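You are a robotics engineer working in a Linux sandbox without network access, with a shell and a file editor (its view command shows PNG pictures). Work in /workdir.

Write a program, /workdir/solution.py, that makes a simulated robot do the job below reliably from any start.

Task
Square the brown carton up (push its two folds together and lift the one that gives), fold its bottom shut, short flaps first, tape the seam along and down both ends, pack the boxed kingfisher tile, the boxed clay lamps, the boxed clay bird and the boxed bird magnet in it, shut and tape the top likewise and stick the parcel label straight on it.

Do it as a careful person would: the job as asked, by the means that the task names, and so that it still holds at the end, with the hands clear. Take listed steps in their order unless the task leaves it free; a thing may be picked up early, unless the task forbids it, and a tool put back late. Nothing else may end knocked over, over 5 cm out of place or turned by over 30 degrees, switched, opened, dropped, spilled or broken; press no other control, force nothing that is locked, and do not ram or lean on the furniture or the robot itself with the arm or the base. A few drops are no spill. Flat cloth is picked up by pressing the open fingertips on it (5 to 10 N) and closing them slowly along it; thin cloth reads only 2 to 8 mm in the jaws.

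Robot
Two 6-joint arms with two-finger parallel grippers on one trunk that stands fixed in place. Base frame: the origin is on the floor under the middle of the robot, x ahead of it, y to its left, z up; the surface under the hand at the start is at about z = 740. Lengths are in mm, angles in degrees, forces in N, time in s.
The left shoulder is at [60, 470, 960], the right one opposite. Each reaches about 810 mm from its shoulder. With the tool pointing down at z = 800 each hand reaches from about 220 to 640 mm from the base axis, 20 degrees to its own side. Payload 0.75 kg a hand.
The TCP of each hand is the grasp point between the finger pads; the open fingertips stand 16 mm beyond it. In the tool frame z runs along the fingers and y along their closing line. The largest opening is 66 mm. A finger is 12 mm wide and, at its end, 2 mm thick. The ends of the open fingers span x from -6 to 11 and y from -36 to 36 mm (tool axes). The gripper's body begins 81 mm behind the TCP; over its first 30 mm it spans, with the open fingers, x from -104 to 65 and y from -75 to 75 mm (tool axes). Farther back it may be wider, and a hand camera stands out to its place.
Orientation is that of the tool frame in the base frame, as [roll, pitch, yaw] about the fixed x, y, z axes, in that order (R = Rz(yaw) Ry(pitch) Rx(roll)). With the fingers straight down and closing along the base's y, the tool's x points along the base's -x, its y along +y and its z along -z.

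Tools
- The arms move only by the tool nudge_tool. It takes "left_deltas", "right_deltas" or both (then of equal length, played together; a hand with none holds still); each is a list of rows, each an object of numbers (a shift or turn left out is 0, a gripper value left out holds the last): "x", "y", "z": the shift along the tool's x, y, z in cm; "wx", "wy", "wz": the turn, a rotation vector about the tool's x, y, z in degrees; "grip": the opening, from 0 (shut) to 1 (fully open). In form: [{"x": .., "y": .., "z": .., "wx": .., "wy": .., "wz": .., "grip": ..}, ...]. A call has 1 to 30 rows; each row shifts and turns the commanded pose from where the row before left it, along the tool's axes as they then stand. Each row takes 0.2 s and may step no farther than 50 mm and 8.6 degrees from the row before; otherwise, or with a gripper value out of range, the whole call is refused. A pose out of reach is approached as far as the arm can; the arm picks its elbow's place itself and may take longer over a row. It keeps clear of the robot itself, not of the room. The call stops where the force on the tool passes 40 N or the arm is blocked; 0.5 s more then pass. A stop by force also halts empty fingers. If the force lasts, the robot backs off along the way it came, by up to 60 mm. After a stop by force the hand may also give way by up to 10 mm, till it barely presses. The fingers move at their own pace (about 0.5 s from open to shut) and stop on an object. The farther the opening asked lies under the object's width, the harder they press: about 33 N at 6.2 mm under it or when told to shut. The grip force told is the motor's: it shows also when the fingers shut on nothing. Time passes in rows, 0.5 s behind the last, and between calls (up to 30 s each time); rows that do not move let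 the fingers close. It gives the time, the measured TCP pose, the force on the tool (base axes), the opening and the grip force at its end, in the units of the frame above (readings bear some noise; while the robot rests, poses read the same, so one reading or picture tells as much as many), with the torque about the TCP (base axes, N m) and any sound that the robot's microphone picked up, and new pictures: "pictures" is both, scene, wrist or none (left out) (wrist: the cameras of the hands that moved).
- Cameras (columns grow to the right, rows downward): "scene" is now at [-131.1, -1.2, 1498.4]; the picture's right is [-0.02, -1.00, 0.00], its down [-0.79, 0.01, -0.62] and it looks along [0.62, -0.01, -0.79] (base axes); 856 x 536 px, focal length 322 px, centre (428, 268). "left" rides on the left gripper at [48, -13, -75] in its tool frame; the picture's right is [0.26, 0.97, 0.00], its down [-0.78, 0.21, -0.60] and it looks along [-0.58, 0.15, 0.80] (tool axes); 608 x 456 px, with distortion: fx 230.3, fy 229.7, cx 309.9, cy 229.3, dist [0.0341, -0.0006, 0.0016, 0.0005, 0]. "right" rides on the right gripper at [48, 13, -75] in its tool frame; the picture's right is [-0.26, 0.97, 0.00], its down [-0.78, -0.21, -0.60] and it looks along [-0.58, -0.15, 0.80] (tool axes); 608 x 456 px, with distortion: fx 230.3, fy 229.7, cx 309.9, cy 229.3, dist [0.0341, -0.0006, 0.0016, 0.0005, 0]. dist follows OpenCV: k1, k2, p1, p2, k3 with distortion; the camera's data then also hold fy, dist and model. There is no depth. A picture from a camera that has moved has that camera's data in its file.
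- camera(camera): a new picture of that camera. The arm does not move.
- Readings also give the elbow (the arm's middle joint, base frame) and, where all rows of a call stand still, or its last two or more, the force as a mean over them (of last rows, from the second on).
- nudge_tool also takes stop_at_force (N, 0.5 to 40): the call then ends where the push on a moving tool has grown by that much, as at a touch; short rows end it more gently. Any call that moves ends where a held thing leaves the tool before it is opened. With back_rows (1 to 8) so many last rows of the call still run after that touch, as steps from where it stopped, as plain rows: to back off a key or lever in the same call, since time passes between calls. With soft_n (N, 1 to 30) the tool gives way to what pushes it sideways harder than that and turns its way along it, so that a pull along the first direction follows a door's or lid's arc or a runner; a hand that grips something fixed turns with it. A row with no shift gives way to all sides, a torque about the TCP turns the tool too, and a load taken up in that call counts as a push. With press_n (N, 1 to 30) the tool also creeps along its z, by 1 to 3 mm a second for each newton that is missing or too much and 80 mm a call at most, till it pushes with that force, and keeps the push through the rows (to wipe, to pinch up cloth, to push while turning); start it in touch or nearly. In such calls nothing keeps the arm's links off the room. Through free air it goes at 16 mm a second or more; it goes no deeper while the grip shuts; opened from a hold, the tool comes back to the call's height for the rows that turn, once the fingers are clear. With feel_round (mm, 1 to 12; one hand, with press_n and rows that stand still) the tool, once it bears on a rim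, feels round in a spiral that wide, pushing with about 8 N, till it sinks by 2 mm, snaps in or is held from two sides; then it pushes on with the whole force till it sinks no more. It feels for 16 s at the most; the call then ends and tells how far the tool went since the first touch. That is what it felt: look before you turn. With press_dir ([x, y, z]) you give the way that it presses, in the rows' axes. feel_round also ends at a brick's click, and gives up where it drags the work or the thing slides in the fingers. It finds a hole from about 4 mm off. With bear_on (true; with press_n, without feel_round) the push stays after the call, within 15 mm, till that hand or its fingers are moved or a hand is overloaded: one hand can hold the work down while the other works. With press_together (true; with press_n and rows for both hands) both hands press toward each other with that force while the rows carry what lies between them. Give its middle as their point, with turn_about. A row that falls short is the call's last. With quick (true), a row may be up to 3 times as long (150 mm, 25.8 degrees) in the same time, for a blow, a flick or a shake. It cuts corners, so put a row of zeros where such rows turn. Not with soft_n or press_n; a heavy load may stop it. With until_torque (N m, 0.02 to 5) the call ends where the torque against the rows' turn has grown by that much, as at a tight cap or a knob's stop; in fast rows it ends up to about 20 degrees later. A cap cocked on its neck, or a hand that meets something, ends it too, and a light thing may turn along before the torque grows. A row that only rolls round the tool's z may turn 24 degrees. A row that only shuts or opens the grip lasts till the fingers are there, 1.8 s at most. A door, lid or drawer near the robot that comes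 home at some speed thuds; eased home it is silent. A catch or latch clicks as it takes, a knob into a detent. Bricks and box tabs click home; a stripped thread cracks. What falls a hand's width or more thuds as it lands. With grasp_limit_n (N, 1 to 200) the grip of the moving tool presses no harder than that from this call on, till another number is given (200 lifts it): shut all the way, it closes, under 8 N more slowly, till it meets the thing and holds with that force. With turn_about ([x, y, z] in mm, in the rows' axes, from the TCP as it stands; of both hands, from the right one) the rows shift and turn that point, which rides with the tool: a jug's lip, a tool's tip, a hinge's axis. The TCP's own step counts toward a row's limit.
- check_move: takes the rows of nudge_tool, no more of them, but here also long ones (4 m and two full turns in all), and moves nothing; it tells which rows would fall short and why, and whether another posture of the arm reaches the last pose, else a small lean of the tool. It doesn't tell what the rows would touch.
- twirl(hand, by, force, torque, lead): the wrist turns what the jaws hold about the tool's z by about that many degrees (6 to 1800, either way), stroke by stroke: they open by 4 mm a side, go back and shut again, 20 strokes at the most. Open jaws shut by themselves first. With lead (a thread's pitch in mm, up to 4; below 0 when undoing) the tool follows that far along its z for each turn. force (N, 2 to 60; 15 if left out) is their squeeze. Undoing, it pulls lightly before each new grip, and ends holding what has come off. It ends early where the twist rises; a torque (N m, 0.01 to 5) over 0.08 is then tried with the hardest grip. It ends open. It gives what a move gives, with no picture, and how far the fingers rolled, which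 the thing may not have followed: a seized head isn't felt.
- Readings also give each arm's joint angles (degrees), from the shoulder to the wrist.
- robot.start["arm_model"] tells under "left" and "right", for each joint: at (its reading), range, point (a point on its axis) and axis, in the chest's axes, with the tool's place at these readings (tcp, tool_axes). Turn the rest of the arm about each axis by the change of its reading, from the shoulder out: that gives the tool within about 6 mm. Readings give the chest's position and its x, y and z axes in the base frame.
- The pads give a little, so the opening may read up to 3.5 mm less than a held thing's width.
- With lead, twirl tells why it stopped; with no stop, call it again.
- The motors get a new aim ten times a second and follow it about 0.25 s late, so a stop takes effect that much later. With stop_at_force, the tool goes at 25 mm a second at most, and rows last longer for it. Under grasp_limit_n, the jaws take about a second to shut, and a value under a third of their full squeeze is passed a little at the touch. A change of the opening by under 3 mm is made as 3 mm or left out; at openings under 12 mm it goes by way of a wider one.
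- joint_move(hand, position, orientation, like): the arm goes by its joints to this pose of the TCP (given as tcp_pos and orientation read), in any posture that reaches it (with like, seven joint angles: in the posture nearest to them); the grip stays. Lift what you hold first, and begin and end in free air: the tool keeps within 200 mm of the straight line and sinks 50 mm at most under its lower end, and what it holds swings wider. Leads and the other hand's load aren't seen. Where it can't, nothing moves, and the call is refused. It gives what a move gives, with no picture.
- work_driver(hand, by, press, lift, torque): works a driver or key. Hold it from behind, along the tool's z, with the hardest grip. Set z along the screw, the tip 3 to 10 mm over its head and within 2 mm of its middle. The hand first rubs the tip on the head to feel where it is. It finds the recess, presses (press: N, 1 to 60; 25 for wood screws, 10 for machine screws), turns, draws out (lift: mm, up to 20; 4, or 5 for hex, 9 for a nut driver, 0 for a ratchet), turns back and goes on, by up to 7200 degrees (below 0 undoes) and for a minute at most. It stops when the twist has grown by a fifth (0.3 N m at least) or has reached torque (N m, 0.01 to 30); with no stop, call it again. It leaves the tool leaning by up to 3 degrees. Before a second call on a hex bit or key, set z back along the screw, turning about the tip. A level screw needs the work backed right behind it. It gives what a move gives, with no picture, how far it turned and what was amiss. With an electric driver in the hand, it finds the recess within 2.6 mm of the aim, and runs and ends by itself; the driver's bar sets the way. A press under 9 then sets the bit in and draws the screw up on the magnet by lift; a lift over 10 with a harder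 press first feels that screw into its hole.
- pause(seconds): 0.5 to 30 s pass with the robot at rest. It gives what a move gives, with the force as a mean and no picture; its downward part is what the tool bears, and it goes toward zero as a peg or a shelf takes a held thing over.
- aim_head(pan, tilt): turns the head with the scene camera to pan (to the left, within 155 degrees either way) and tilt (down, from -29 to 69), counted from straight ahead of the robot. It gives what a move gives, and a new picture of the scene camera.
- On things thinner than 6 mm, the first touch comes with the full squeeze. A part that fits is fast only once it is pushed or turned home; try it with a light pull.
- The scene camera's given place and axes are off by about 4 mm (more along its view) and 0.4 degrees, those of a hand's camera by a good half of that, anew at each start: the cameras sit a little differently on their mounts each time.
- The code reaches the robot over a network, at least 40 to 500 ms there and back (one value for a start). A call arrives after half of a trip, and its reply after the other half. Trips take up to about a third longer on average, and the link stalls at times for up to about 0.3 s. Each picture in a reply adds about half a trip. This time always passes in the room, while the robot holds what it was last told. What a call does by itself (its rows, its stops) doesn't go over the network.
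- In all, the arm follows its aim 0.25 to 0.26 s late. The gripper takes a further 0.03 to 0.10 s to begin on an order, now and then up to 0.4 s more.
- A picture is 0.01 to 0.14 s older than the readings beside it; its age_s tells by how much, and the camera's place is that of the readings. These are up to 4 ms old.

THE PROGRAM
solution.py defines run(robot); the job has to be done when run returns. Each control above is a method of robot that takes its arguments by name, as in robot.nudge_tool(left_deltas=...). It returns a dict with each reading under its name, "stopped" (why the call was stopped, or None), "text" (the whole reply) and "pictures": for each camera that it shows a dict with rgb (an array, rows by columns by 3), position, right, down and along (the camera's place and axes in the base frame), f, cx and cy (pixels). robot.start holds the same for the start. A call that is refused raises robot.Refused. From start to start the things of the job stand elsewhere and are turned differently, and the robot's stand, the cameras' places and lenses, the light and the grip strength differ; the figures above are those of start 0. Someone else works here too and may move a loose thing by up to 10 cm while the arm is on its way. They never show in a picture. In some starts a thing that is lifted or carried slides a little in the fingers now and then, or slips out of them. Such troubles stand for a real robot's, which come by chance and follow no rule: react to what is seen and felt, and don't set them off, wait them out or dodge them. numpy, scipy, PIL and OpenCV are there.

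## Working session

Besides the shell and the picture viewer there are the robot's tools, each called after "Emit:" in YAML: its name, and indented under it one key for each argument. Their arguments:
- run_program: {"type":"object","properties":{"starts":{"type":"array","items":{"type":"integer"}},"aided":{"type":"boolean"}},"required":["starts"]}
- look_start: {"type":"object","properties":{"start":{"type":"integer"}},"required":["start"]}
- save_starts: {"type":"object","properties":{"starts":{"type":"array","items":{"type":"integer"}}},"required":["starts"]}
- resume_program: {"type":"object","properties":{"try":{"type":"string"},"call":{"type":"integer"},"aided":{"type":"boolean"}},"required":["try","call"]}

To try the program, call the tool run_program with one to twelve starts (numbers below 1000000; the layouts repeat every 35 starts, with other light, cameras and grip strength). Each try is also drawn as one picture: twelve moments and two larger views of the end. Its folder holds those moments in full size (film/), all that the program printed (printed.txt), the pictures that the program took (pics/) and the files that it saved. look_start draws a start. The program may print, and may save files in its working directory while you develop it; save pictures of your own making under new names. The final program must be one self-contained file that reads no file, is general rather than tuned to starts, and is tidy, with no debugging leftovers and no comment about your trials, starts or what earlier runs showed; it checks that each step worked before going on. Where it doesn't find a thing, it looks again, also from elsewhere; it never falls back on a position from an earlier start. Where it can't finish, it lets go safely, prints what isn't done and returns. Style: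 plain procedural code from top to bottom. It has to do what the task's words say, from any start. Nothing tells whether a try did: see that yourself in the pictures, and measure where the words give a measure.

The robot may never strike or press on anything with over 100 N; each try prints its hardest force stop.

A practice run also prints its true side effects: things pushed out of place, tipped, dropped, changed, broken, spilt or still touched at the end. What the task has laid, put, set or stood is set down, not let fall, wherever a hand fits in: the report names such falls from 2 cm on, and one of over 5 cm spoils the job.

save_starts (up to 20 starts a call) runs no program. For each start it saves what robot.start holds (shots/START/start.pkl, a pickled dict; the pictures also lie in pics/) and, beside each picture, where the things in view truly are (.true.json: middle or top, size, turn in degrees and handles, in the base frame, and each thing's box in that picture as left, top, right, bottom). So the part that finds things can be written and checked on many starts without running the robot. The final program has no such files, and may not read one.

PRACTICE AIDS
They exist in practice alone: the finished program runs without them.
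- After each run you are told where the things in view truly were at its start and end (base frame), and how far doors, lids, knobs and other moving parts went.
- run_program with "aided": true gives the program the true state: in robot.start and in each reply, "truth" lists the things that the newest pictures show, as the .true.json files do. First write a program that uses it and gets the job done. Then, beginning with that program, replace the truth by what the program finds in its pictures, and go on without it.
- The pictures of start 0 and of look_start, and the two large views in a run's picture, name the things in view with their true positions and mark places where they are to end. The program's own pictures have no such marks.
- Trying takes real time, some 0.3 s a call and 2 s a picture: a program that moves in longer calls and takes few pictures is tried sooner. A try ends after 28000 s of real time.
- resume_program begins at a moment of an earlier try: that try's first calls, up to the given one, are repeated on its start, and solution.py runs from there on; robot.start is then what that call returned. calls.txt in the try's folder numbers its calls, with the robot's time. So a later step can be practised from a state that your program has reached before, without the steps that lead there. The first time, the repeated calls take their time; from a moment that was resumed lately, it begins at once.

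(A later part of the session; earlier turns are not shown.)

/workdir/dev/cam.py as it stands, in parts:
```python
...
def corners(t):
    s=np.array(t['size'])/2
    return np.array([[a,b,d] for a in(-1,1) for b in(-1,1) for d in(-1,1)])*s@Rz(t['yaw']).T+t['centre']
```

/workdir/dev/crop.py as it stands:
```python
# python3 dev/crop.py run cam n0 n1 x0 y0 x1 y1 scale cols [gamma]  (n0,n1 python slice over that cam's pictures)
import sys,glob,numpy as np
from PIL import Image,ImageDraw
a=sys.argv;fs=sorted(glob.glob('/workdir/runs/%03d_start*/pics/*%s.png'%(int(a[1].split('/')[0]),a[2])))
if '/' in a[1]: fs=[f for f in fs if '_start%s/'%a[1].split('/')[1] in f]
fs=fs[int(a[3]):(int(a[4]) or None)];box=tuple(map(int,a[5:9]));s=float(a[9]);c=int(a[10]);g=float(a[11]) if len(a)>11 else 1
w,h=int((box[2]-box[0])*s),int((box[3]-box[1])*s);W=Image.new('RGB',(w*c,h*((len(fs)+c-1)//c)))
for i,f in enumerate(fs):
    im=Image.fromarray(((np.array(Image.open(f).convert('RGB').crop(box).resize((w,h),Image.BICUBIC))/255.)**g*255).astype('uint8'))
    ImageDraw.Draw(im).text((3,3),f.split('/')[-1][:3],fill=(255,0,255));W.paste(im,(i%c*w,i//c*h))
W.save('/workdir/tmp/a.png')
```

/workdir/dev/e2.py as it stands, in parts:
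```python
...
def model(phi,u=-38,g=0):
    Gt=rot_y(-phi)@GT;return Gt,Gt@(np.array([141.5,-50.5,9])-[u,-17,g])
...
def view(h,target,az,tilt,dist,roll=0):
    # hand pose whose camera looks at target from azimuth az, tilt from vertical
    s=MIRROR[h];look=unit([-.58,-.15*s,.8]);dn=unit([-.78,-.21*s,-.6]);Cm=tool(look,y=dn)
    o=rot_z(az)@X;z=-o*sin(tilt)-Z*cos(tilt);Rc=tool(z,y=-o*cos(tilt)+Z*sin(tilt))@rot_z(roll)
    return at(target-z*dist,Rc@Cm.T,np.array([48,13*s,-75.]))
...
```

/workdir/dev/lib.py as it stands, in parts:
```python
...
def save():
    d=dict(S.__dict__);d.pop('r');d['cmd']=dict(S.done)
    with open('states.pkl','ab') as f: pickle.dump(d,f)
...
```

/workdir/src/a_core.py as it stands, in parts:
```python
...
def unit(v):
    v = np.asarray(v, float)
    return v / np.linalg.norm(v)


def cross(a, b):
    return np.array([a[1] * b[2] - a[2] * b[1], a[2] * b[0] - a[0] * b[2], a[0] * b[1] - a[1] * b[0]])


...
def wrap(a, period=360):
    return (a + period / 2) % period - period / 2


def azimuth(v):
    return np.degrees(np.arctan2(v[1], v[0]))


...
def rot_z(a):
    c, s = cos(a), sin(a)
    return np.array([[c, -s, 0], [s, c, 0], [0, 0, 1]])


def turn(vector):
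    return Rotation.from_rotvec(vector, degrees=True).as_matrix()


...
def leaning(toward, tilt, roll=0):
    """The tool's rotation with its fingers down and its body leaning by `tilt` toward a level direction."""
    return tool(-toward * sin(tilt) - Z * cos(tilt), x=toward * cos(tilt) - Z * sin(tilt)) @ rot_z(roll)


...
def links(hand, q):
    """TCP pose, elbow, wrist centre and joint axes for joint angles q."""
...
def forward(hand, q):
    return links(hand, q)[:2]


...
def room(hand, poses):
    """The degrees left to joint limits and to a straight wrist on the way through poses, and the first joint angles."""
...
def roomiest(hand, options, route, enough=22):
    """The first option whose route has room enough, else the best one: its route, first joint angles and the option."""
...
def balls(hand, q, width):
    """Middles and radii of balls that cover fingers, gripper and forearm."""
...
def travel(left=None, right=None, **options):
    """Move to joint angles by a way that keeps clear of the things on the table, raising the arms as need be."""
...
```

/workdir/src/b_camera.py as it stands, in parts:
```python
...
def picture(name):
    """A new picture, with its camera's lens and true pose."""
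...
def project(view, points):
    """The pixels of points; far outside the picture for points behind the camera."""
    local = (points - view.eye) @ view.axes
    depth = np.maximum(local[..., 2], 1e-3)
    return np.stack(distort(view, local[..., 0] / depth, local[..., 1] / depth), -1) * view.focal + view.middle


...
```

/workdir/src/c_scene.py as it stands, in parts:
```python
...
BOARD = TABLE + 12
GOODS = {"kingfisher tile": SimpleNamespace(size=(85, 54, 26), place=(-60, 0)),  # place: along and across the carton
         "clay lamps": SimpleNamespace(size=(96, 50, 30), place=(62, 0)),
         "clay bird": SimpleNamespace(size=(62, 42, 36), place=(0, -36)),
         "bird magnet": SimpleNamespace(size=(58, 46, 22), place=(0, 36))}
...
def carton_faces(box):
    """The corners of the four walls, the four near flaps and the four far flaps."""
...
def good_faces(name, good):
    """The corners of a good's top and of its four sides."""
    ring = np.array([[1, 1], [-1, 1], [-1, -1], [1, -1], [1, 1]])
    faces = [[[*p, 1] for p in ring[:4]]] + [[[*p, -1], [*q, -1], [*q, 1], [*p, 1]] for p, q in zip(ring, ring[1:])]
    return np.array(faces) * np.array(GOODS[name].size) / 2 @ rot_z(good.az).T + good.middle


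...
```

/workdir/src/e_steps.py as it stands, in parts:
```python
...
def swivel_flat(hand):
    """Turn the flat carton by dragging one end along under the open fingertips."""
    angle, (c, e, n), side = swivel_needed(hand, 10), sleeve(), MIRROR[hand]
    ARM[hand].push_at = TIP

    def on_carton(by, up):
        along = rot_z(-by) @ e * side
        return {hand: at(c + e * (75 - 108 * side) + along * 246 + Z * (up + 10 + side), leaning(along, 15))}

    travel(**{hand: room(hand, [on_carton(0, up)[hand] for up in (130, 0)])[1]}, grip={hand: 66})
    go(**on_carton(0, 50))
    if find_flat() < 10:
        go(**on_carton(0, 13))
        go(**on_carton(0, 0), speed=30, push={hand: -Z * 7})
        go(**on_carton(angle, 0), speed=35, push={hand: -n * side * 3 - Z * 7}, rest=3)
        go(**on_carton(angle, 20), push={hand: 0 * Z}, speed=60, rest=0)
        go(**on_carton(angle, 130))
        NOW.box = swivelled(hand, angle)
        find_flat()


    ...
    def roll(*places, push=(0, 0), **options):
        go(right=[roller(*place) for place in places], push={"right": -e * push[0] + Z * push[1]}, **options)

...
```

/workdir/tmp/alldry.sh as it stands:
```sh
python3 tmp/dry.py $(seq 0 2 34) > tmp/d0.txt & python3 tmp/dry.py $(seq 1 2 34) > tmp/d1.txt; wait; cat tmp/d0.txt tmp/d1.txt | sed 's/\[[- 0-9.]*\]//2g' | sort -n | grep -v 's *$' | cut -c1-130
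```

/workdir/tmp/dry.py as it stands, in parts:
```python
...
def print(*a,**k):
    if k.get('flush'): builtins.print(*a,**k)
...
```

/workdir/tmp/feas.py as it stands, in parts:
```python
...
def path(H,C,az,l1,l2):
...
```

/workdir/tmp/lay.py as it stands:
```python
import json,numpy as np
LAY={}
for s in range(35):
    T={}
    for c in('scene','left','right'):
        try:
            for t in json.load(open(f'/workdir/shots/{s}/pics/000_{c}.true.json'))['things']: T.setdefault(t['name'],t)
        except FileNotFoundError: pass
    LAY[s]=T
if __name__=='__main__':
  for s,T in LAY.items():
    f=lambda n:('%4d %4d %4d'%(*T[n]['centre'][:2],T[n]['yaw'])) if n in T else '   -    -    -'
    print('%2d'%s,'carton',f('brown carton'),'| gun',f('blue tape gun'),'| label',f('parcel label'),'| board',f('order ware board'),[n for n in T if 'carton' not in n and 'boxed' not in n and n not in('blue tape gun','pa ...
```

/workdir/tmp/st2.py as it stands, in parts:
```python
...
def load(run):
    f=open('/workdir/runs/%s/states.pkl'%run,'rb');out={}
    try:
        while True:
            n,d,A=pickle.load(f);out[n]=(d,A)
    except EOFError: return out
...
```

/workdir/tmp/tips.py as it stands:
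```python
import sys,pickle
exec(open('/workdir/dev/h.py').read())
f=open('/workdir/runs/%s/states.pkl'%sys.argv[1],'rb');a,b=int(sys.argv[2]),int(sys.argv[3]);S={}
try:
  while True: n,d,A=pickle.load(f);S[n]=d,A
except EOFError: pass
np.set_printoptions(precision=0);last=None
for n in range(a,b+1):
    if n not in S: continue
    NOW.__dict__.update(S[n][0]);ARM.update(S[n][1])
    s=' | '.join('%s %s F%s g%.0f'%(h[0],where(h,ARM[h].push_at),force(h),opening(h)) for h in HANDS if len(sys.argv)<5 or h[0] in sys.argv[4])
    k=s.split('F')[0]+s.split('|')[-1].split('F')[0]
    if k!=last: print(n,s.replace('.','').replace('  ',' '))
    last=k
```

```bash
cd /workdir && python3 - <<'E'
s=open('src/e_steps.py').read()
s=s.replace('''        return {hand: at(c + e * (75 - 108 * side) + along * 246 + Z * (up + 10 + side), leaning(along, 15))}

    travel(**{hand: room(hand, [on_carton(0, up)[hand] for up in (130, 0)])[1]}, grip={hand: 66})
    go(**on_carton(0, 50))
''','''        point = c + e * (75 - 108 * side) + along * 258 - n * 35 + Z * (up + 10 + side)
        return {hand: at(point, leaning(along, 18, 45 + 45 * side))}

    travel(**{hand: roomiest(hand, (130, 100), lambda high: [on_carton(0, up)[hand] for up in (high, 0)], 5)[1]}, grip={hand: 0})
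    go(**on_carton(0, 65))
''').replace("go(**on_carton(angle, 130))","go(**on_carton(angle, 110))")
s=s.replace('''    """Turn the flat carton by dragging one end along under the open fingertips."""''','''    """Turn the flat carton by dragging one end along under the fingertips."""''')
open('src/e_steps.py','w').write(s)
E
sh tmp/alldry.sh | grep -i -e stand -e open -e fail; python3 tmp/tips.py 070_start4 260 269 l; python3 - <<'E'
import sys;sys.path.insert(0,'/workdir/tmp')
from lay import LAY
for n in ('boxed kingfisher tile','boxed clay lamps','boxed clay bird','boxed bird magnet'): print(n,{tuple(T[n]['size']) for T in LAY.values() if n in T})
print(LAY[4]['boxed kingfisher tile'])
E
python3 dev/crop.py 70/4 left -1 0 0 0 608 456 1 1
```

```text
30 [466. 204.] 2s  stand:r=6
260 l [488 39 933] F[ 1 -1 -2] g0
261 l [318 200 993] F[ 3 -4 1] g66
262 l [316 201 915] F[-0 0 1] g66
263 l [317 200 826] F[ 0 -0 3] g66
267 l [317 201 826] F[ 2 -1 -3] g66
268 l [318 200 826] F[-0 -1 -2] g66
269 l [321 197 794] F[-7 11 40] g66
boxed kingfisher tile {(85.0, 54.0, 26.0)}
boxed clay lamps {(96.0, 50.0, 30.0)}
boxed clay bird {(62.0, 42.0, 36.0)}
boxed bird magnet {(58.0, 46.0, 22.0)}
{'name': 'boxed kingfisher tile', 'centre': [318.0, 200.0, 765.0], 'size': [85.0, 54.0, 26.0], 'yaw': -107.0, 'tilt': 0, 'foot_top_z': [752.0, 778.0], 'box': [338, 262, 378, 292]}
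```

View /workdir/tmp/a.png

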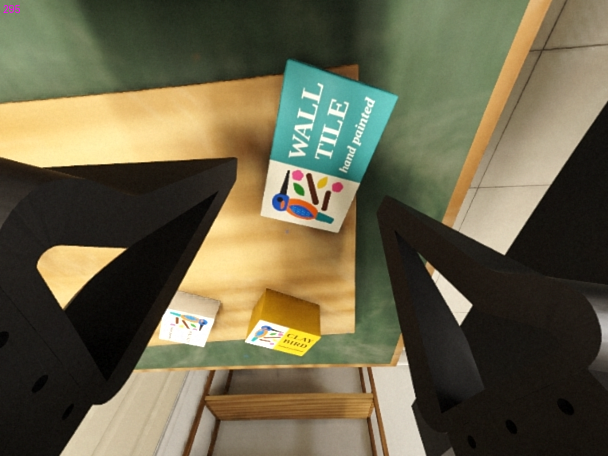

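```bash
cd /workdir
python3 - <<'E'
from PIL import Image
import json
W=Image.new('RGB',(1400,7*130))
for s in range(35):
    j=json.load(open(f'shots/{s}/pics/000_scene.json'));f=j['f'] if 'f' in j else j['focal'];k=f/322
    im=Image.open(f'shots/{s}/pics/000_scene.png').convert('RGB');cx,cy=im.size[0]/2-20*k,im.size[1]/2-10*k
    W.paste(im.crop((int(cx-215*k),int(cy-100*k),int(cx+215*k),int(cy+100*k))).resize((280,130),Image.LANCZOS),(s%5*280,s//5*130))
W.save('tmp/a.png')
E
```

```text
(no output)
```

View /workdir/tmp/a.png

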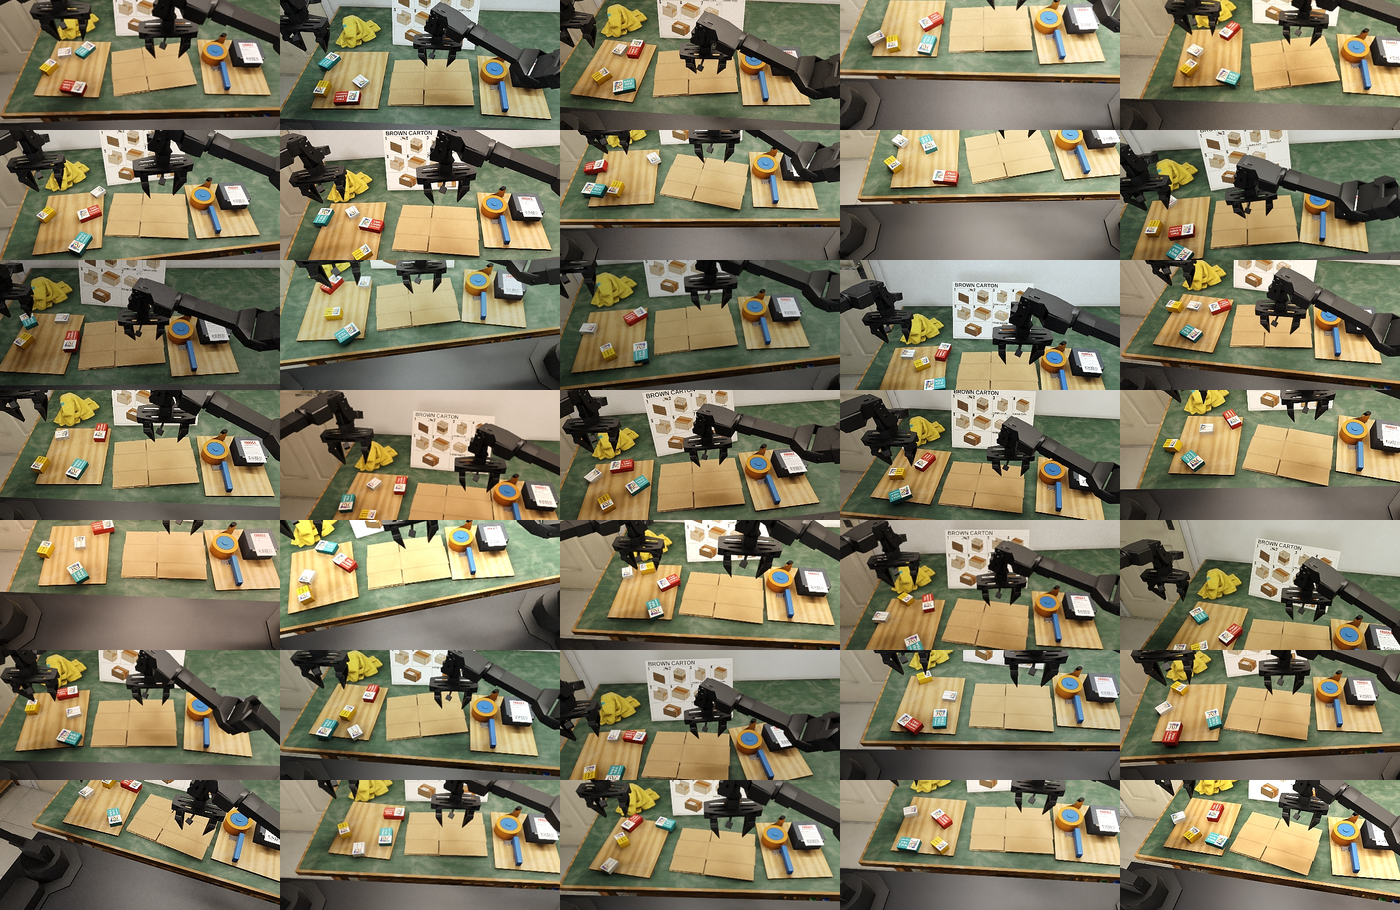

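```bash
cd /workdir && cat > dev/vis.py <<'E'
# offline vision harness
exec(open('/workdir/dev/h.py').read())
def looks(run):
    out=[];f=open('/workdir/runs/%s/looks.pkl'%run,'rb')
    try:
        while True: d=pickle.load(f);d['run']=run;out.append(d)
    except EOFError: return out
def pics(d):
    V=[]
    for v in d['views']:
        w=copy.copy(v);w.rgb=np.ascontiguousarray(cv2.imread('/workdir/runs/%s/%s'%(d['run'],v.rgb))[:,:,::-1]);V.append(w)
    return V
def tgood(d,n):
    t=d['truth']['boxed '+n];return SimpleNamespace(middle=np.array(t['centre'],float),az=t['yaw'])
def draw(view,faces=(),points=None,scale=2,pad=25,size=None,colour=(255,0,255),box=None):
    im=cv2.resize(view.rgb,None,fx=scale,fy=scale,interpolation=cv2.INTER_CUBIC);al=[]
    for f in faces:
        f=np.array(f);P=np.vstack([np.linspace(a,b,8) for a,b in zip(f,np.roll(f,-1,0))]);px=(project(view,P)+.5)*scale-.5;al.append(px)
        if np.abs(px).max()<1e4: cv2.polylines(im,[np.int32(px*16)],True,colour,1,cv2.LINE_AA,4)
    if points is not None and len(points):
        px=(project(view,points)+.5)*scale-.5;al.append(px)
        for p in px[np.abs(px).max(1)<1e4]: cv2.circle(im,tuple(np.int32(p*16)),12,colour,-1,cv2.LINE_AA,4)
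    if al and box is None:
        al=np.vstack(al);lo=np.clip(al.min(0)-pad,0,np.array(im.shape[1::-1])-20).astype(int);hi=np.clip(al.max(0)+pad,lo+20,im.shape[1::-1]).astype(int);im=im[lo[1]:hi[1],lo[0]:hi[0]]
    if size: k=min(size[0]/im.shape[1],size[1]/im.shape[0]);im=cv2.resize(im,None,fx=k,fy=k,interpolation=cv2.INTER_AREA if k<1 else cv2.INTER_CUBIC)
    return im
def sheet(ims,cols,name='/workdir/tmp/a.png'):
    h=max(i.shape[0] for i in ims);w=max(i.shape[1] for i in ims);W=np.zeros((h*((len(ims)+cols-1)//cols),w*cols,3),np.uint8)
    for k,i in enumerate(ims): W[k//cols*h:k//cols*h+i.shape[0],k%cols*w:k%cols*w+i.shape[1]]=i if i.ndim==3 else i[...,None]
    cv2.imwrite(name,W[:,:,::-1])
E
cat > tmp/t1.py <<'E'
exec(open('/workdir/dev/vis.py').read())
L=looks('070_start4');print([(d['n'],d['kind']) for d in L])
d=L[-1];V=pics(d);n='kingfisher tile'
ims=[draw(v,good_faces(n,tgood(d,n))[:1],scale=4,size=(380,380)) for v in V]
d=L[0];V=pics(d)
ims+=[draw(v,good_faces(n,tgood(d,n))[:1],scale=4,size=(380,380)) for v in V[:1]]
sheet(ims,3)
E
python3 tmp/t1.py
```

```text
[(28, 'survey'), (33, 'flat'), (41, 'flat'), (47, 'flat'), (55, 'flat'), (60, 'flat'), (89, 'sleeve'), (100, 'sleeve'), (113, 'carton'), (122, 'carton'), (130, 'carton'), (140, 'carton'), (149, 'gun'), (164, 'held gun'), (167, 'carton'), (203, 'held gun'), (210, 'carton'), (220, 'carton'), (229, 'carton'), (240, 'carton'), (243, 'carton'), (252, 'carton'), (260, 'carton'), (265, 'good')]
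```

View /workdir/tmp/a.png

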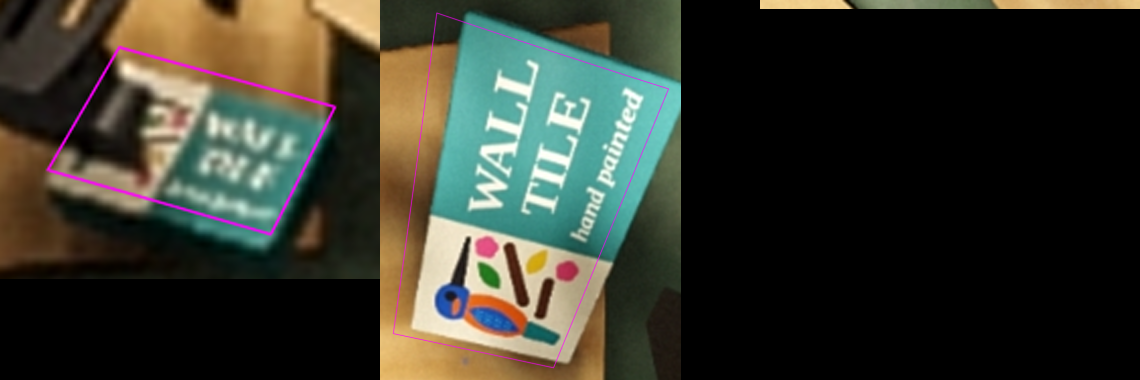

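```bash
cd /workdir && ls -d runs/06[6-9]* runs/07* | tr '\n' ' '; cat > tmp/t1.py <<'E'
exec(open('/workdir/dev/vis.py').read())
ims=[]
for run in ('070_start4','068_start1','070_start26','067_start7','068_start30'):
    d=looks(run)[0];V=pics(d)
    for v in V[2:4]:
        q=v.arms[v.name][0];off=None
        # tool pose consistent with the calibrated camera
        S=pickle.load(open('/workdir/runs/%s/states.pkl'%run,'rb'));f=open('/workdir/runs/%s/states.pkl'%run,'rb')
        while True:
            n,dd,A=pickle.load(f)
            if n>=28 and np.any(dd.get('error',{}).get('left',0)): break
        p,R=forward(v.name,v.q+dd['error'][v.name][6:]);w=v.arms[v.name][1]/2
        for s in(-1,1):
            P=p+np.array([[6,s*w,16],[6,s*(w+2),16],[-6,s*w,16]])@R.T
            im=draw(v,[],P,scale=5,box=1);c=((project(v,P[0])+.5)*5).astype(int);ims.append(im[c[1]-70:c[1]+70,c[0]-60:c[0]+60])
        print(run,v.name,dd['error'][v.name][:6])
sheet(ims,10)
E
python3 tmp/t1.py
```

```text
runs/066_start1 runs/066_start30 runs/066_start4 runs/066_start7 runs/067_start30 runs/067_start4 runs/067_start7 runs/068_start1 runs/068_start26 runs/068_start30 runs/068_start4 runs/069_start26 runs/069_start4 runs/070_start26 runs/070_start4 070_start4 left [ 0.   0.   0.  -0.1  1.3 -2.1]
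070_start4 right [ 0.1 -0.3 -0.1  0.7  0.9 -2.5]
068_start1 left [-0.3  0.   0.   2.2  1.2  3.9]
068_start1 right [-0.3  0.1  0.1 -0.5  0.2 -0.2]
070_start26 left [-0.1 -0.  -0.  -1.3  0.  -0.8]
070_start26 right [-0.2  0.   0.  -0.4  1.8 -3.3]
067_start7 left [ 0.1 -0.   0.   1.8  0.1  2. ]
067_start7 right [-0.2  0.2  0.2 -1.  -0.7  0.8]
068_start30 left [ 0.2  0.1  0.1  0.3  0.3 -1.6]
068_start30 right [ 0.1 -0.1 -0.  -1.6  1.5 -6. ]
```

View /workdir/tmp/a.png

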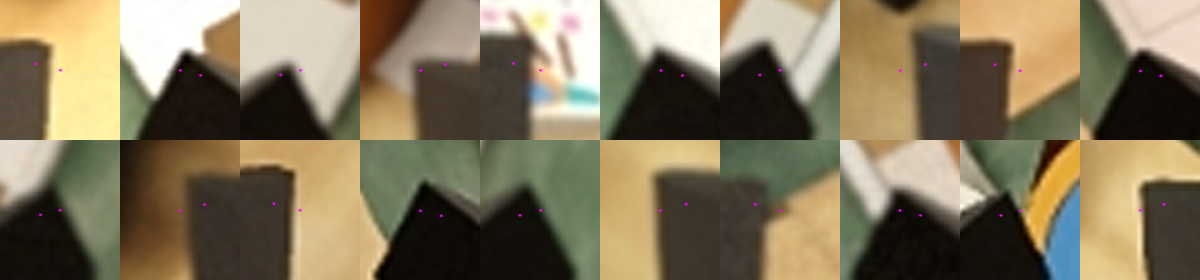

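```bash
cd /workdir && cat >> dev/vis.py <<'E'
import json
def shot(s,cam='scene'):
    j=json.load(open(f'/workdir/shots/{s}/pics/000_{cam}.json'));T={t['name']:t for t in json.load(open(f'/workdir/shots/{s}/pics/000_{cam}.true.json'))['things']}
    u,_,w=np.linalg.svd(np.column_stack([j['right'],j['down'],j['along']]))
    return SimpleNamespace(name=cam,rgb=np.ascontiguousarray(cv2.imread(f'/workdir/shots/{s}/pics/000_{cam}.png')[:,:,::-1]),focal=np.array([j['f'],j.get('fy',j['f'])]),middle=np.array([j['cx'],j['cy']]),lens=np.array(j.get('dist',np.zeros(5)),float),eye=np.array(j['position'],float),axes=u@w,arms={}),T
def ortho(v,mid,az,half,res=1.):
    u,w=np.meshgrid(np.arange(-half[0],half[0],res),np.arange(half[1],-half[1],-res));P=np.stack([u,w,0*u],-1)@rot_z(az).T+mid
    px=project(v,P).astype(np.float32);return cv2.remap(v.rgb,px[...,0],px[...,1],cv2.INTER_CUBIC)
E
cat > tmp/t1.py <<'E'
exec(open('/workdir/dev/vis.py').read())
ims=[]
for run in('070_start4','068_start1'):
  d=looks(run)[0];V=pics(d)
  for n in GOODS:
    g=tgood(d,n);top=g.middle+Z*GOODS[n].size[2]/2
    ok=[v for v in V if np.all(np.abs(project(v,top)-v.middle)<v.middle-50)]
    o=[ortho(v,top,g.az,(62,40),.6) for v in ok];ims.append(np.median(o,0).astype(np.uint8))
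a=np.vstack([np.hstack(ims[:4]),np.hstack(ims[4:])])
d=looks('070_start26')[0];V=pics(d);t=d['truth']['blue tape gun'];b=[]
for z in(790,808):
    c=np.r_[t['centre'][:2],z];ok=[v for v in V if np.all(np.abs(project(v,c)-v.middle)<v.middle-50) and v.eye[2]>950]
    b.append(np.median([ortho(v,c,t['yaw'],(180,80),.87) for v in ok],0).astype(np.uint8))
t=d['truth']['parcel label'];c=np.array(t['centre']);ok=[v for v in V if np.all(np.abs(project(v,c)-v.middle)<v.middle-50)]
l=np.median([ortho(v,c,t['yaw']+90,(120,80),.8) for v in ok],0).astype(np.uint8)
b=np.hstack(b);W=np.zeros((a.shape[0]+b.shape[0],a.shape[1]+l.shape[1],3),np.uint8);W[:a.shape[0],:a.shape[1]]=a;W[a.shape[0]:,:b.shape[1]]=b[:,:W.shape[1]];W[:l.shape[0],a.shape[1]:]=l
sheet([W],1);print(d['truth']['blue tape gun'],d['truth'].get('label feeder'),t)
E
python3 tmp/t1.py
```

```text
{'name': 'blue tape gun', 'centre': [460.0, -175.0, 781.0], 'size': [307.0, 125.0, 58.0], 'yaw': -1.0, 'tilt': 0, 'foot_top_z': [752.0, 810.0], 'handles': [[366.0, -192.0, 781.0]], 'n': 28} {'name': 'label feeder', 'centre': [491.0, -308.0, 789.0], 'size': [120.0, 118.0, 75.0], 'yaw': -91.0, 'tilt': 0, 'foot_top_z': [752.0, 827.0], 'n': 28} {'name': 'parcel label', 'centre': [465.0, -308.0, 827.0], 'size': [76.0, 114.0, 0.0], 'yaw': -91.0, 'tilt': 0, 'foot_top_z': [826.0, 828.0], 'n': 28}
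```

View /workdir/tmp/a.png

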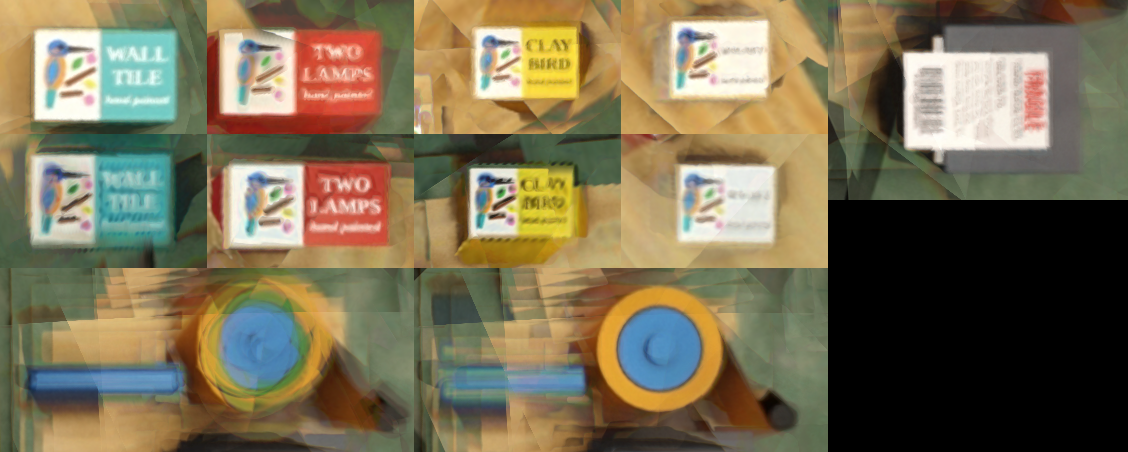

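```bash
cd /workdir && cat > tmp/t1.py <<'E'
exec(open('/workdir/dev/vis.py').read())
from collections import defaultdict
S=defaultdict(list)
def add(k,v,c,az,pts):
    P=np.array(pts,float)@rot_z(az).T+c;px=np.round(project(v,P)).astype(int);h,w=v.rgb.shape[:2]
    if (px<2).any() or (px[:,0]>w-3).any() or (px[:,1]>h-3).any(): return
    rgb=v.rgb[px[:,1],px[:,0]]
    if (rgb.max(1)<60).mean()>.3 and k not in('table','feeder'): return
    hsv=cv2.cvtColor(np.float32(np.median(rgb,0)/255).reshape(1,1,3),cv2.COLOR_RGB2HSV)[0,0];hsv[0]=wrap(hsv[0]-120)+120;S[k].append(hsv*[1,100,100])
def grid(x0,x1,y,z): return [[x,yy,z] for x in np.linspace(x0,x1,5) for yy in np.linspace(-y,y,5)]
def do(v,T):
    for n in GOODS:
        t=T.get('boxed '+n);L,W,H=GOODS[n].size
        if t: add(n,v,t['centre'],t['yaw'],grid(L*.12,L*.35,W*.28,H/2))
    t=T.get('blue tape gun')
    if t:
        add('hub',v,t['centre'],t['yaw'],np.array(grid(25,53,14,27))+[0,7.5,0]);add('roll',v,t['centre'],t['yaw'],[[39+46*cos(a),7.5+46*sin(a),25] for a in range(0,360,20)])
    t=T.get('parcel label')
    if t: add('label',v,t['centre'],t['yaw']+90,grid(-15,15,25,0));add('feeder',v,t['centre'],t['yaw']+90,grid(68,76,30,0))
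    t=T.get('brown carton')
    if t: add('card',v,t['centre'],t['yaw'],grid(60,200,90,10));add('table',v,t['centre'],t['yaw'],np.array(grid(0,150,10,0))+[0,-165,0])
for s in range(35): do(*shot(s))
for run in ('070_start4','068_start1','070_start26','067_start7','068_start30'):
    d=looks(run)[0]
    for v in pics(d): do(v,d['truth'])
np.set_printoptions(precision=0)
for k,a in S.items(): print(k,len(a),*[np.percentile(np.array(a)[:,i],[2,15,50,85,98]) for i in range(3)])
E
python3 tmp/t1.py
```

```text
kingfisher tile 67 [159. 168. 175. 178. 184.] [19. 24. 33. 41. 51.] [52. 61. 72. 83. 97.]
clay lamps 73 [ 6.  9. 11. 13. 34.] [22. 42. 51. 62. 76.] [ 31.  72.  85.  94. 100.]
clay bird 66 [44. 47. 50. 52. 58.] [58. 72. 78. 83. 85.] [ 58.  77.  86.  95. 100.]
bird magnet 66 [ 25.  32.  40.  60. 190.] [ 0.  3.  8. 12. 17.] [ 64.  87.  95. 100. 100.]
label 63 [  0.  25.  41.  99. 203.] [ 0.  0.  3.  9. 15.] [ 40.  90.  99. 100. 100.]
feeder 79 [  6.  26.  53. 180. 210.] [ 1.  2.  4. 15. 26.] [ 6. 32. 46. 53. 75.]
card 66 [33. 36. 38. 41. 46.] [31. 38. 44. 47. 50.] [ 63.  77.  83.  91. 100.]
table 72 [ 71.  80.  93. 106. 132.] [18. 20. 23. 26. 29.] [30. 38. 48. 55. 65.]
hub 61 [ 33. 205. 207. 209. 212.] [15. 40. 56. 60. 63.] [44. 68. 76. 81. 97.]
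roll 55 [33. 38. 40. 42. 50.] [26. 60. 74. 77. 80.] [ 41.  80.  88.  95. 100.]
```

```bash
cd /workdir && cat > src/d1_match.py <<'E'


# ---------------------------------------------------------------- matching shapes to pictures

COLOURS = {"teal": (155, 195, 0.17, 1, 0.15, 1), "red": (-15, 18, 0.35, 1, 0.15, 1), "yellow": (44, 62, 0.55, 1, 0.25, 1),
           "white": (-60, 300, 0, 0.2, 0.55, 1), "grey": (-60, 300, 0, 0.22, 0, 0.62), "blue": (198, 230, 0.33, 1, 0.15, 1),
           "orange": (18, 46, 0.62, 1, 0.25, 1), "card": (22, 52, 0.25, 0.8, 0.15, 1)}  # ranges of hue, saturation, value


def digest(view):
    """Add to a view its colours, its edges' doubled directions, and where the arms leave it free."""
    rgb = cv2.GaussianBlur(view.rgb.astype(np.float32) / 255, (0, 0), 0.6)
    view.hsv = cv2.cvtColor(rgb, cv2.COLOR_RGB2HSV)
    view.hsv[..., 0] -= 360 * (view.hsv[..., 0] > 300)
    arms = np.zeros(rgb.shape[:2], np.uint8)
    for hand, (q, width) in view.arms.items():
        middles, sizes = balls(hand, q, width)
        middles, sizes = np.vstack([middles, np.linspace(SHOULDER[hand], links(hand, q)[2], 6)]), np.r_[sizes, [55] * 6]
        for pixel, depth, size in zip(project(view, middles), (middles - view.eye) @ view.axes[:, 2], sizes):
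            if depth > 15 and np.abs(pixel).max() < 3000:
                cv2.circle(arms, tuple(map(int, pixel)), int(view.focal[0] * (size * 1.3 + 10) / depth), 1, -1)
    dark = (view.hsv[..., 2] < 0.14) | (view.hsv[..., 2] < 0.42) & (view.hsv[..., 1] < 0.33) & (np.abs(view.hsv[..., 0] - 105) > 40)
    view.free = 1 - cv2.dilate(cv2.morphologyEx(arms * dark, cv2.MORPH_OPEN, np.ones((2, 2))), np.ones((5, 5))).astype(np.float32)
    gx, gy = [cv2.Sobel(np.log(rgb + 0.12), -1, dx, 1 - dx, scale=1 / 8) for dx in (1, 0)]
    xx, yy, xy = (gx * gx).mean(2), (gy * gy).mean(2), (gx * gy).mean(2)
    steep = np.sqrt(xx + yy) + 1e-6
    view.layers = {("edges", 0): np.dstack([yy - xx, -2 * xy]) * (view.free / steep / (steep + 0.05))[..., None], ("free", 0): view.free}
    return view


def look(*names):
    return [digest(picture(name)) for name in names]


def sample(view, name, pixels, blur=0):
    """The edges, the free share or a colour's share at rows of pixels, blurred by about so many pixels."""
    level = int(np.clip(np.round(np.log2(blur + 1e-3)) + 1, 0, 6))
    if (name, 0) not in view.layers:
        view.layers[name, 0] = cv2.inRange(view.hsv, COLOURS[name][::2], COLOURS[name][1::2]) * view.free / 255
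    if (name, level) not in view.layers:
        view.layers[name, level] = cv2.GaussianBlur(view.layers[name, 0], (0, 0), 2 ** (level - 1))
    return cv2.remap(view.layers[name, level], np.clip(pixels, -9, 9999).astype(np.float32), None, cv2.INTER_LINEAR)


def outline(corners, step):
    """Points along the sides of a polygon, and the side's direction at each."""
    sides = np.roll(corners, -1, 0) - corners
    lengths = np.linalg.norm(sides, axis=1)
    count = int(lengths.sum() / step) + 1
    side, share = np.divmod(np.interp((np.arange(count) + 0.5) / count * lengths.sum(), np.r_[0, np.cumsum(lengths)], np.arange(len(sides) + 1)), 1)
    side = side.astype(int)
    return corners[side] + sides[side] * share[:, None], sides[side] / lengths[side, None]


def shape(faces, colours, step):
    """Convex faces with marks on them: points on their edges, and points within that are to have their colours."""
    faces, colours = [np.asarray(face, float) for face in faces], np.broadcast_to(colours, len(faces))
    edges, within = [outline(face, step) for face in faces], {}
    for face, colour in zip(faces, colours):
        for share in (0.85, 0.5) if colour else ():
            within.setdefault(colour, []).append(outline(face.mean(0) + (face - face.mean(0)) * share, step * 2)[0])
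    points, along = map(np.vstack, zip(*edges))
    return SimpleNamespace(faces=faces, marks={"edges": points, **{name: np.vstack(p) for name, p in within.items()}}, along=along)


def in_sight(eye, points, faces):
    """Which points no face hides from the eye."""
    seen, lines = np.ones(len(points), bool), points - eye
    for face in faces:
        sides = np.roll(face, -1, 0) - face
        normal = unit(cross(sides[0], sides[1]))
        inward = np.cross(normal, sides) / np.linalg.norm(sides, axis=1, keepdims=True)
        height, beyond = (eye - face[0]) @ normal, (points - face[0]) @ normal
        behind = np.flatnonzero(beyond * np.sign(height) < -0.4)
        through = eye + lines[behind] * (height / (height - beyond[behind]))[:, None]
        seen[behind[(through @ inward.T - (face * inward).sum(1)).min(1) > -0.5]] = False
    return seen


def edge_support(view, points, along, shifts, blur):
    """For each shift and each point: how well the picture has an edge there that runs the given way."""
    way = project(view, points + along) - project(view, points)
    double = 2 * np.arctan2(way[:, 1], way[:, 0])
    return (sample(view, "edges", project(view, points + shifts[:, None]), blur) * np.column_stack([np.cos(double), np.sin(double)])).sum(2)


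def visible(views, model, pose):
    return [{name: in_sight((view.eye - pose[0]) @ pose[1], points, model.faces) for name, points in model.marks.items()} for view in views]


def support(views, model, pose, sight, shifts, blur):
    """For each shift of a posed shape: the edge and the colour found at its marks; and how many of each are in view."""
    found, counts = np.zeros((2, len(shifts))), np.zeros(2)
    for view, seen in zip(views, sight):
        pixels = blur * view.focal[0] / np.linalg.norm(pose[0] - view.eye)
        for name, points in model.marks.items():
            if seen[name].any():
                points, kind = pose[0] + points[seen[name]] @ pose[1].T, int(name != "edges")
                if kind:
                    found[1] += sample(view, name, project(view, points + shifts[:, None]), pixels).sum(1)
                else:
                    found[0] += edge_support(view, points, model.along[seen[name]] @ pose[1].T, shifts, pixels).sum(1) * max(1, pixels / 2) ** 0.7
                counts[kind] += sample(view, "free", project(view, points[None])).sum()
    return found, counts


def fit(views, model, pose, reach, swing, plane=np.eye(3), coarse=None):
    """Shift a shape within a plane and turn it there, from coarse to fine, till it matches the views.

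    Gives its pose, and the shares of its edges and of its colours that the views show.
    """
    size, step = np.linalg.norm(model.marks["edges"], axis=1).mean(), min(max(reach / 5, 2), 8 + reach / 60)
    weights = np.array([1, 0.4 * len(model.marks["edges"]) / max(1, sum(map(len, model.marks.values())) - len(model.marks["edges"]))])
    best, used = [(0, pose)], coarse or views
    while step > 0.25:
        across, turns = np.arange(-round(reach / step), round(reach / step) + 1) * step, int(np.ceil(np.radians(swing) * size / step))
        shifts, found = np.stack(np.meshgrid(across, across, 0), -1).reshape(-1, 3) @ plane.T, []
        for _, (p, rotation) in best:
            sights = {}
            for angle in np.linspace(-swing, swing, 2 * turns + 1):
                turned, key = (p, turn(plane[:, 2] * angle) @ rotation), round(angle / 40)
                sights[key] = sights.get(key) or visible(used, model, turned)
                worth = weights @ support(used, model, turned, sights[key], shifts, step * 0.55)[0]
                found += [(worth[k], (p + shifts[k], turned[1])) for k in np.argsort(-worth)[:1 + len(shifts) // 300]]
        best = []
        for worth, (p, rotation) in sorted(found, key=lambda item: -item[0])[:300]:
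            if len(best) < step - 1.5 * bool(best) and all(np.linalg.norm(p - q) + np.linalg.norm(rotation - r) * size > 3 * step for _, (q, r) in best) or not best:
                best.append((worth, (p, rotation)))
        used, step = views, step / 2
        reach, swing = 2 * step, min(swing, np.degrees(2 * step / size))
    pose = best[0][1]
    found, counts = support(views, model, pose, visible(views, model, pose), np.zeros((1, 3)), 0.5)
    return pose, found[:, 0] / (counts + 10)
E
cat > src/d2_find.py <<'E'


# ---------------------------------------------------------------- finding the things

def oblong(x0, x1, y0, y1, z):
    return np.array([[x0, y0, z], [x1, y0, z], [x1, y1, z], [x0, y1, z]], float)


def disc(x, y, z, radius):
    return np.array([[x + radius * cos(a), y + radius * sin(a), z] for a in range(0, 360, 18)])


def good_shape(name):
    """A box whose top shows a picture on white and a name on the box's colour."""
    (length, width, height), colour = np.array(GOODS[name].size) / 2, GOODS[name].colour
    tops = [oblong(-length, -0.08 * length, -width, width, height), oblong(-0.08 * length, length, -width, width, height)]
    return shape(tops + list(good_faces(name, SimpleNamespace(middle=0 * Z, az=0))[1:]), ["white", colour] + [colour] * 4, 4)


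def gun_shape():
    """The two faces of the roll and its hub, and the handle."""
    faces = [disc(39, 7.5, side * z, radius) for side in (1, -1) for z, radius in ((24, 55), (25, 37))]
    return shape(faces + [oblong(-153, -27, -27, -7, z) for z in (9, -9)], ["orange", "blue"] * 2 + ["blue"] * 2, 5)


def label_shape():
    return shape([oblong(-57, 57, -38, 38, 0)], "white", 4)


def feeder_shape():
    """The label and the top of its feeder."""
    return shape([oblong(-57, 57, -38, 38, 0), oblong(-25, 86, -59, 59, -0.6)], ["white", "grey"], 4)


def carton_shape(box):
    if box.shear < 10:
        return shape([oblong(-102, 42, -126.5, 126.5, 7), oblong(48, 252, -126.5, 126.5, 10.5), oblong(-105, 255, -50, 50, 11)], "card", 9)
    return shape((carton_faces(box) - box.middle) @ rot_z(box.az), "card", 9)
E
python3 - <<'E'
s=open('/workdir/src/c_scene.py').read()
for n,c in(('(-60, 0)','teal'),('(62, 0)','red'),('(0, -36)','yellow'),('(0, 36)','white')):
    s=s.replace('place=%s)'%n,'colour="%s", place=%s)'%(c,n))
open('/workdir/src/c_scene.py','w').write(s)
E
cat > tmp/t2.py <<'E'
exec(open('/workdir/dev/vis.py').read())
def best_views(V,p,k=6):
    ok=[v for v in V[:-1] if np.all(np.abs(project(v,p)-v.middle)<v.middle-40)]
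    return sorted(ok,key=lambda v:np.linalg.norm(v.eye-p))[:k]+V[-1:]
def rep(tag,res,t,add=0,per=360):
    (p,R),q=res;print('%s %s %.1f q%.2f,%.2f'%(tag,(p-t['centre'])[:2],wrap(azimuth(R[:,0])-t['yaw']-add,per),*q),end=' | ')
for run in sys.argv[1:]:
    d=looks(run)[0];t0=time.time();V=[digest(v) for v in pics(d)];T=d['truth'];S=V[-1:];print(run,end=' ')
    def two(model,p,az,reach,swing):
        (p,R),q=fit(S,model,(np.array(p,float),rot_z(az)),reach,swing);print('(%.2f,%.2f)'%tuple(q),end='')
        return fit(best_views(V,p),model,(p,R),8,6)
    r=two(carton_shape(SimpleNamespace(shear=2)),[450,100,TABLE],-90,250,30);rep('flat',r,T['brown carton']);o=r[0][0]
    rep('gun',two(gun_shape(),[o[0],o[1]-350,781],0,200,45),T['blue tape gun'])
    rep('label',two(feeder_shape(),[o[0],o[1]-480,827],0,200,45),T['parcel label'],90)
    for n in GOODS: rep(n[-5:],two(good_shape(n),[o[0],o[1]+290,BOARD+GOODS[n].size[2]/2],0,240,180),T['boxed '+n])
    print('%.1fs'%(time.time()-t0))
E
python3 tmp/t2.py 070_start4 068_start1 070_start26 067_start7 068_start30
```

```text
070_start4 (0.51,0.94)flat [-5.6  0.3] 0.6 q0.44,0.98 | (0.59,0.78)gun [-6.3  2.9] 0.9 q0.55,0.79 | (0.54,0.84)label [-6.2  1.5] -0.2 q0.53,0.89 | (0.58,0.60) tile [-5.3  0.3] -0.5 q0.63,0.55 | (0.57,0.75)lamps [-6.4  0. ] -0.2 q0.63,0.80 | (0.53,0.41) bird [-5.4  0.3] 0.2 q0.53,0.44 | (0.46,0.48)agnet [-5.7  0.8] 0.4 q0.48,0.52 | 8.4s
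068_start1 (0.55,0.94)flat [1.7 0.3] 0.5 q0.47,0.99 | (0.58,0.86)gun [0.2 1.2] 0.6 q0.60,0.85 | (0.58,0.85)label [2.4 0.5] 0.0 q0.51,0.92 | (0.66,0.69) tile [ 1.8 -1.1] -0.1 q0.61,0.69 | (0.71,0.62)lamps [ 2.4 -0.9] 0.4 q0.63,0.72 | (0.63,0.49) bird [ 2.6 -0.9] -0.3 q0.55,0.45 | (0.49,0.54)agnet [ 2.2 -0.1] -1.2 q0.45,0.56 | 7.0s
070_start26 (0.51,0.94)flat [-1.2 -1. ] -0.3 q0.43,0.99 | (0.59,0.84)gun [-3.9  1.5] 1.4 q0.54,0.78 | (0.57,0.88)label [-3.8  0.1] 0.0 q0.50,0.87 | (0.61,0.61) tile [-2.   0.2] -1.5 q0.62,0.61 | (0.58,0.70)lamps [-1.8  0.3] 0.2 q0.63,0.76 | (0.57,0.44) bird [-2.5 -0.1] 0.1 q0.59,0.38 | (0.53,0.66)agnet [-2.7 -1.1] 179.5 q0.50,0.54 | 6.9s
067_start7 (0.54,0.94)flat [ 2.2 -1. ] 0.7 q0.49,0.99 | (0.59,0.82)gun [0.1 0.4] -0.1 q0.58,0.82 | (0.57,0.84)label [ 0.8 -0.8] -0.6 q0.51,0.91 | (0.67,0.58) tile [ 5.3 -1.3] -0.2 q0.61,0.59 | (0.41,0.71)lamps [4.6 1.2] 3.6 q0.35,0.70 | (0.58,0.39) bird [ 5.1 -1.5] 0.1 q0.55,0.42 | (0.47,0.61)agnet [ 3.1 -2.2] 179.9 q0.45,0.58 | 6.8s
068_start30 (0.54,0.94)flat [-1.8  0.5] -0.0 q0.46,0.99 | (0.62,0.83)gun [-2.1  3.8] 0.3 q0.59,0.83 | (0.57,0.83)label [-1.7  1.6] -0.6 q0.59,0.88 | (0.63,0.58) tile [-1.8  1.1] -0.4 q0.65,0.62 | (0.61,0.82)lamps [-2.7 -0. ] -0.1 q0.62,0.82 | (0.57,0.35) bird [-2.2 -0. ] -0.3 q0.52,0.40 | (0.49,0.48)agnet [-2.2  0.2] -0.3 q0.49,0.54 | 6.4s
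```

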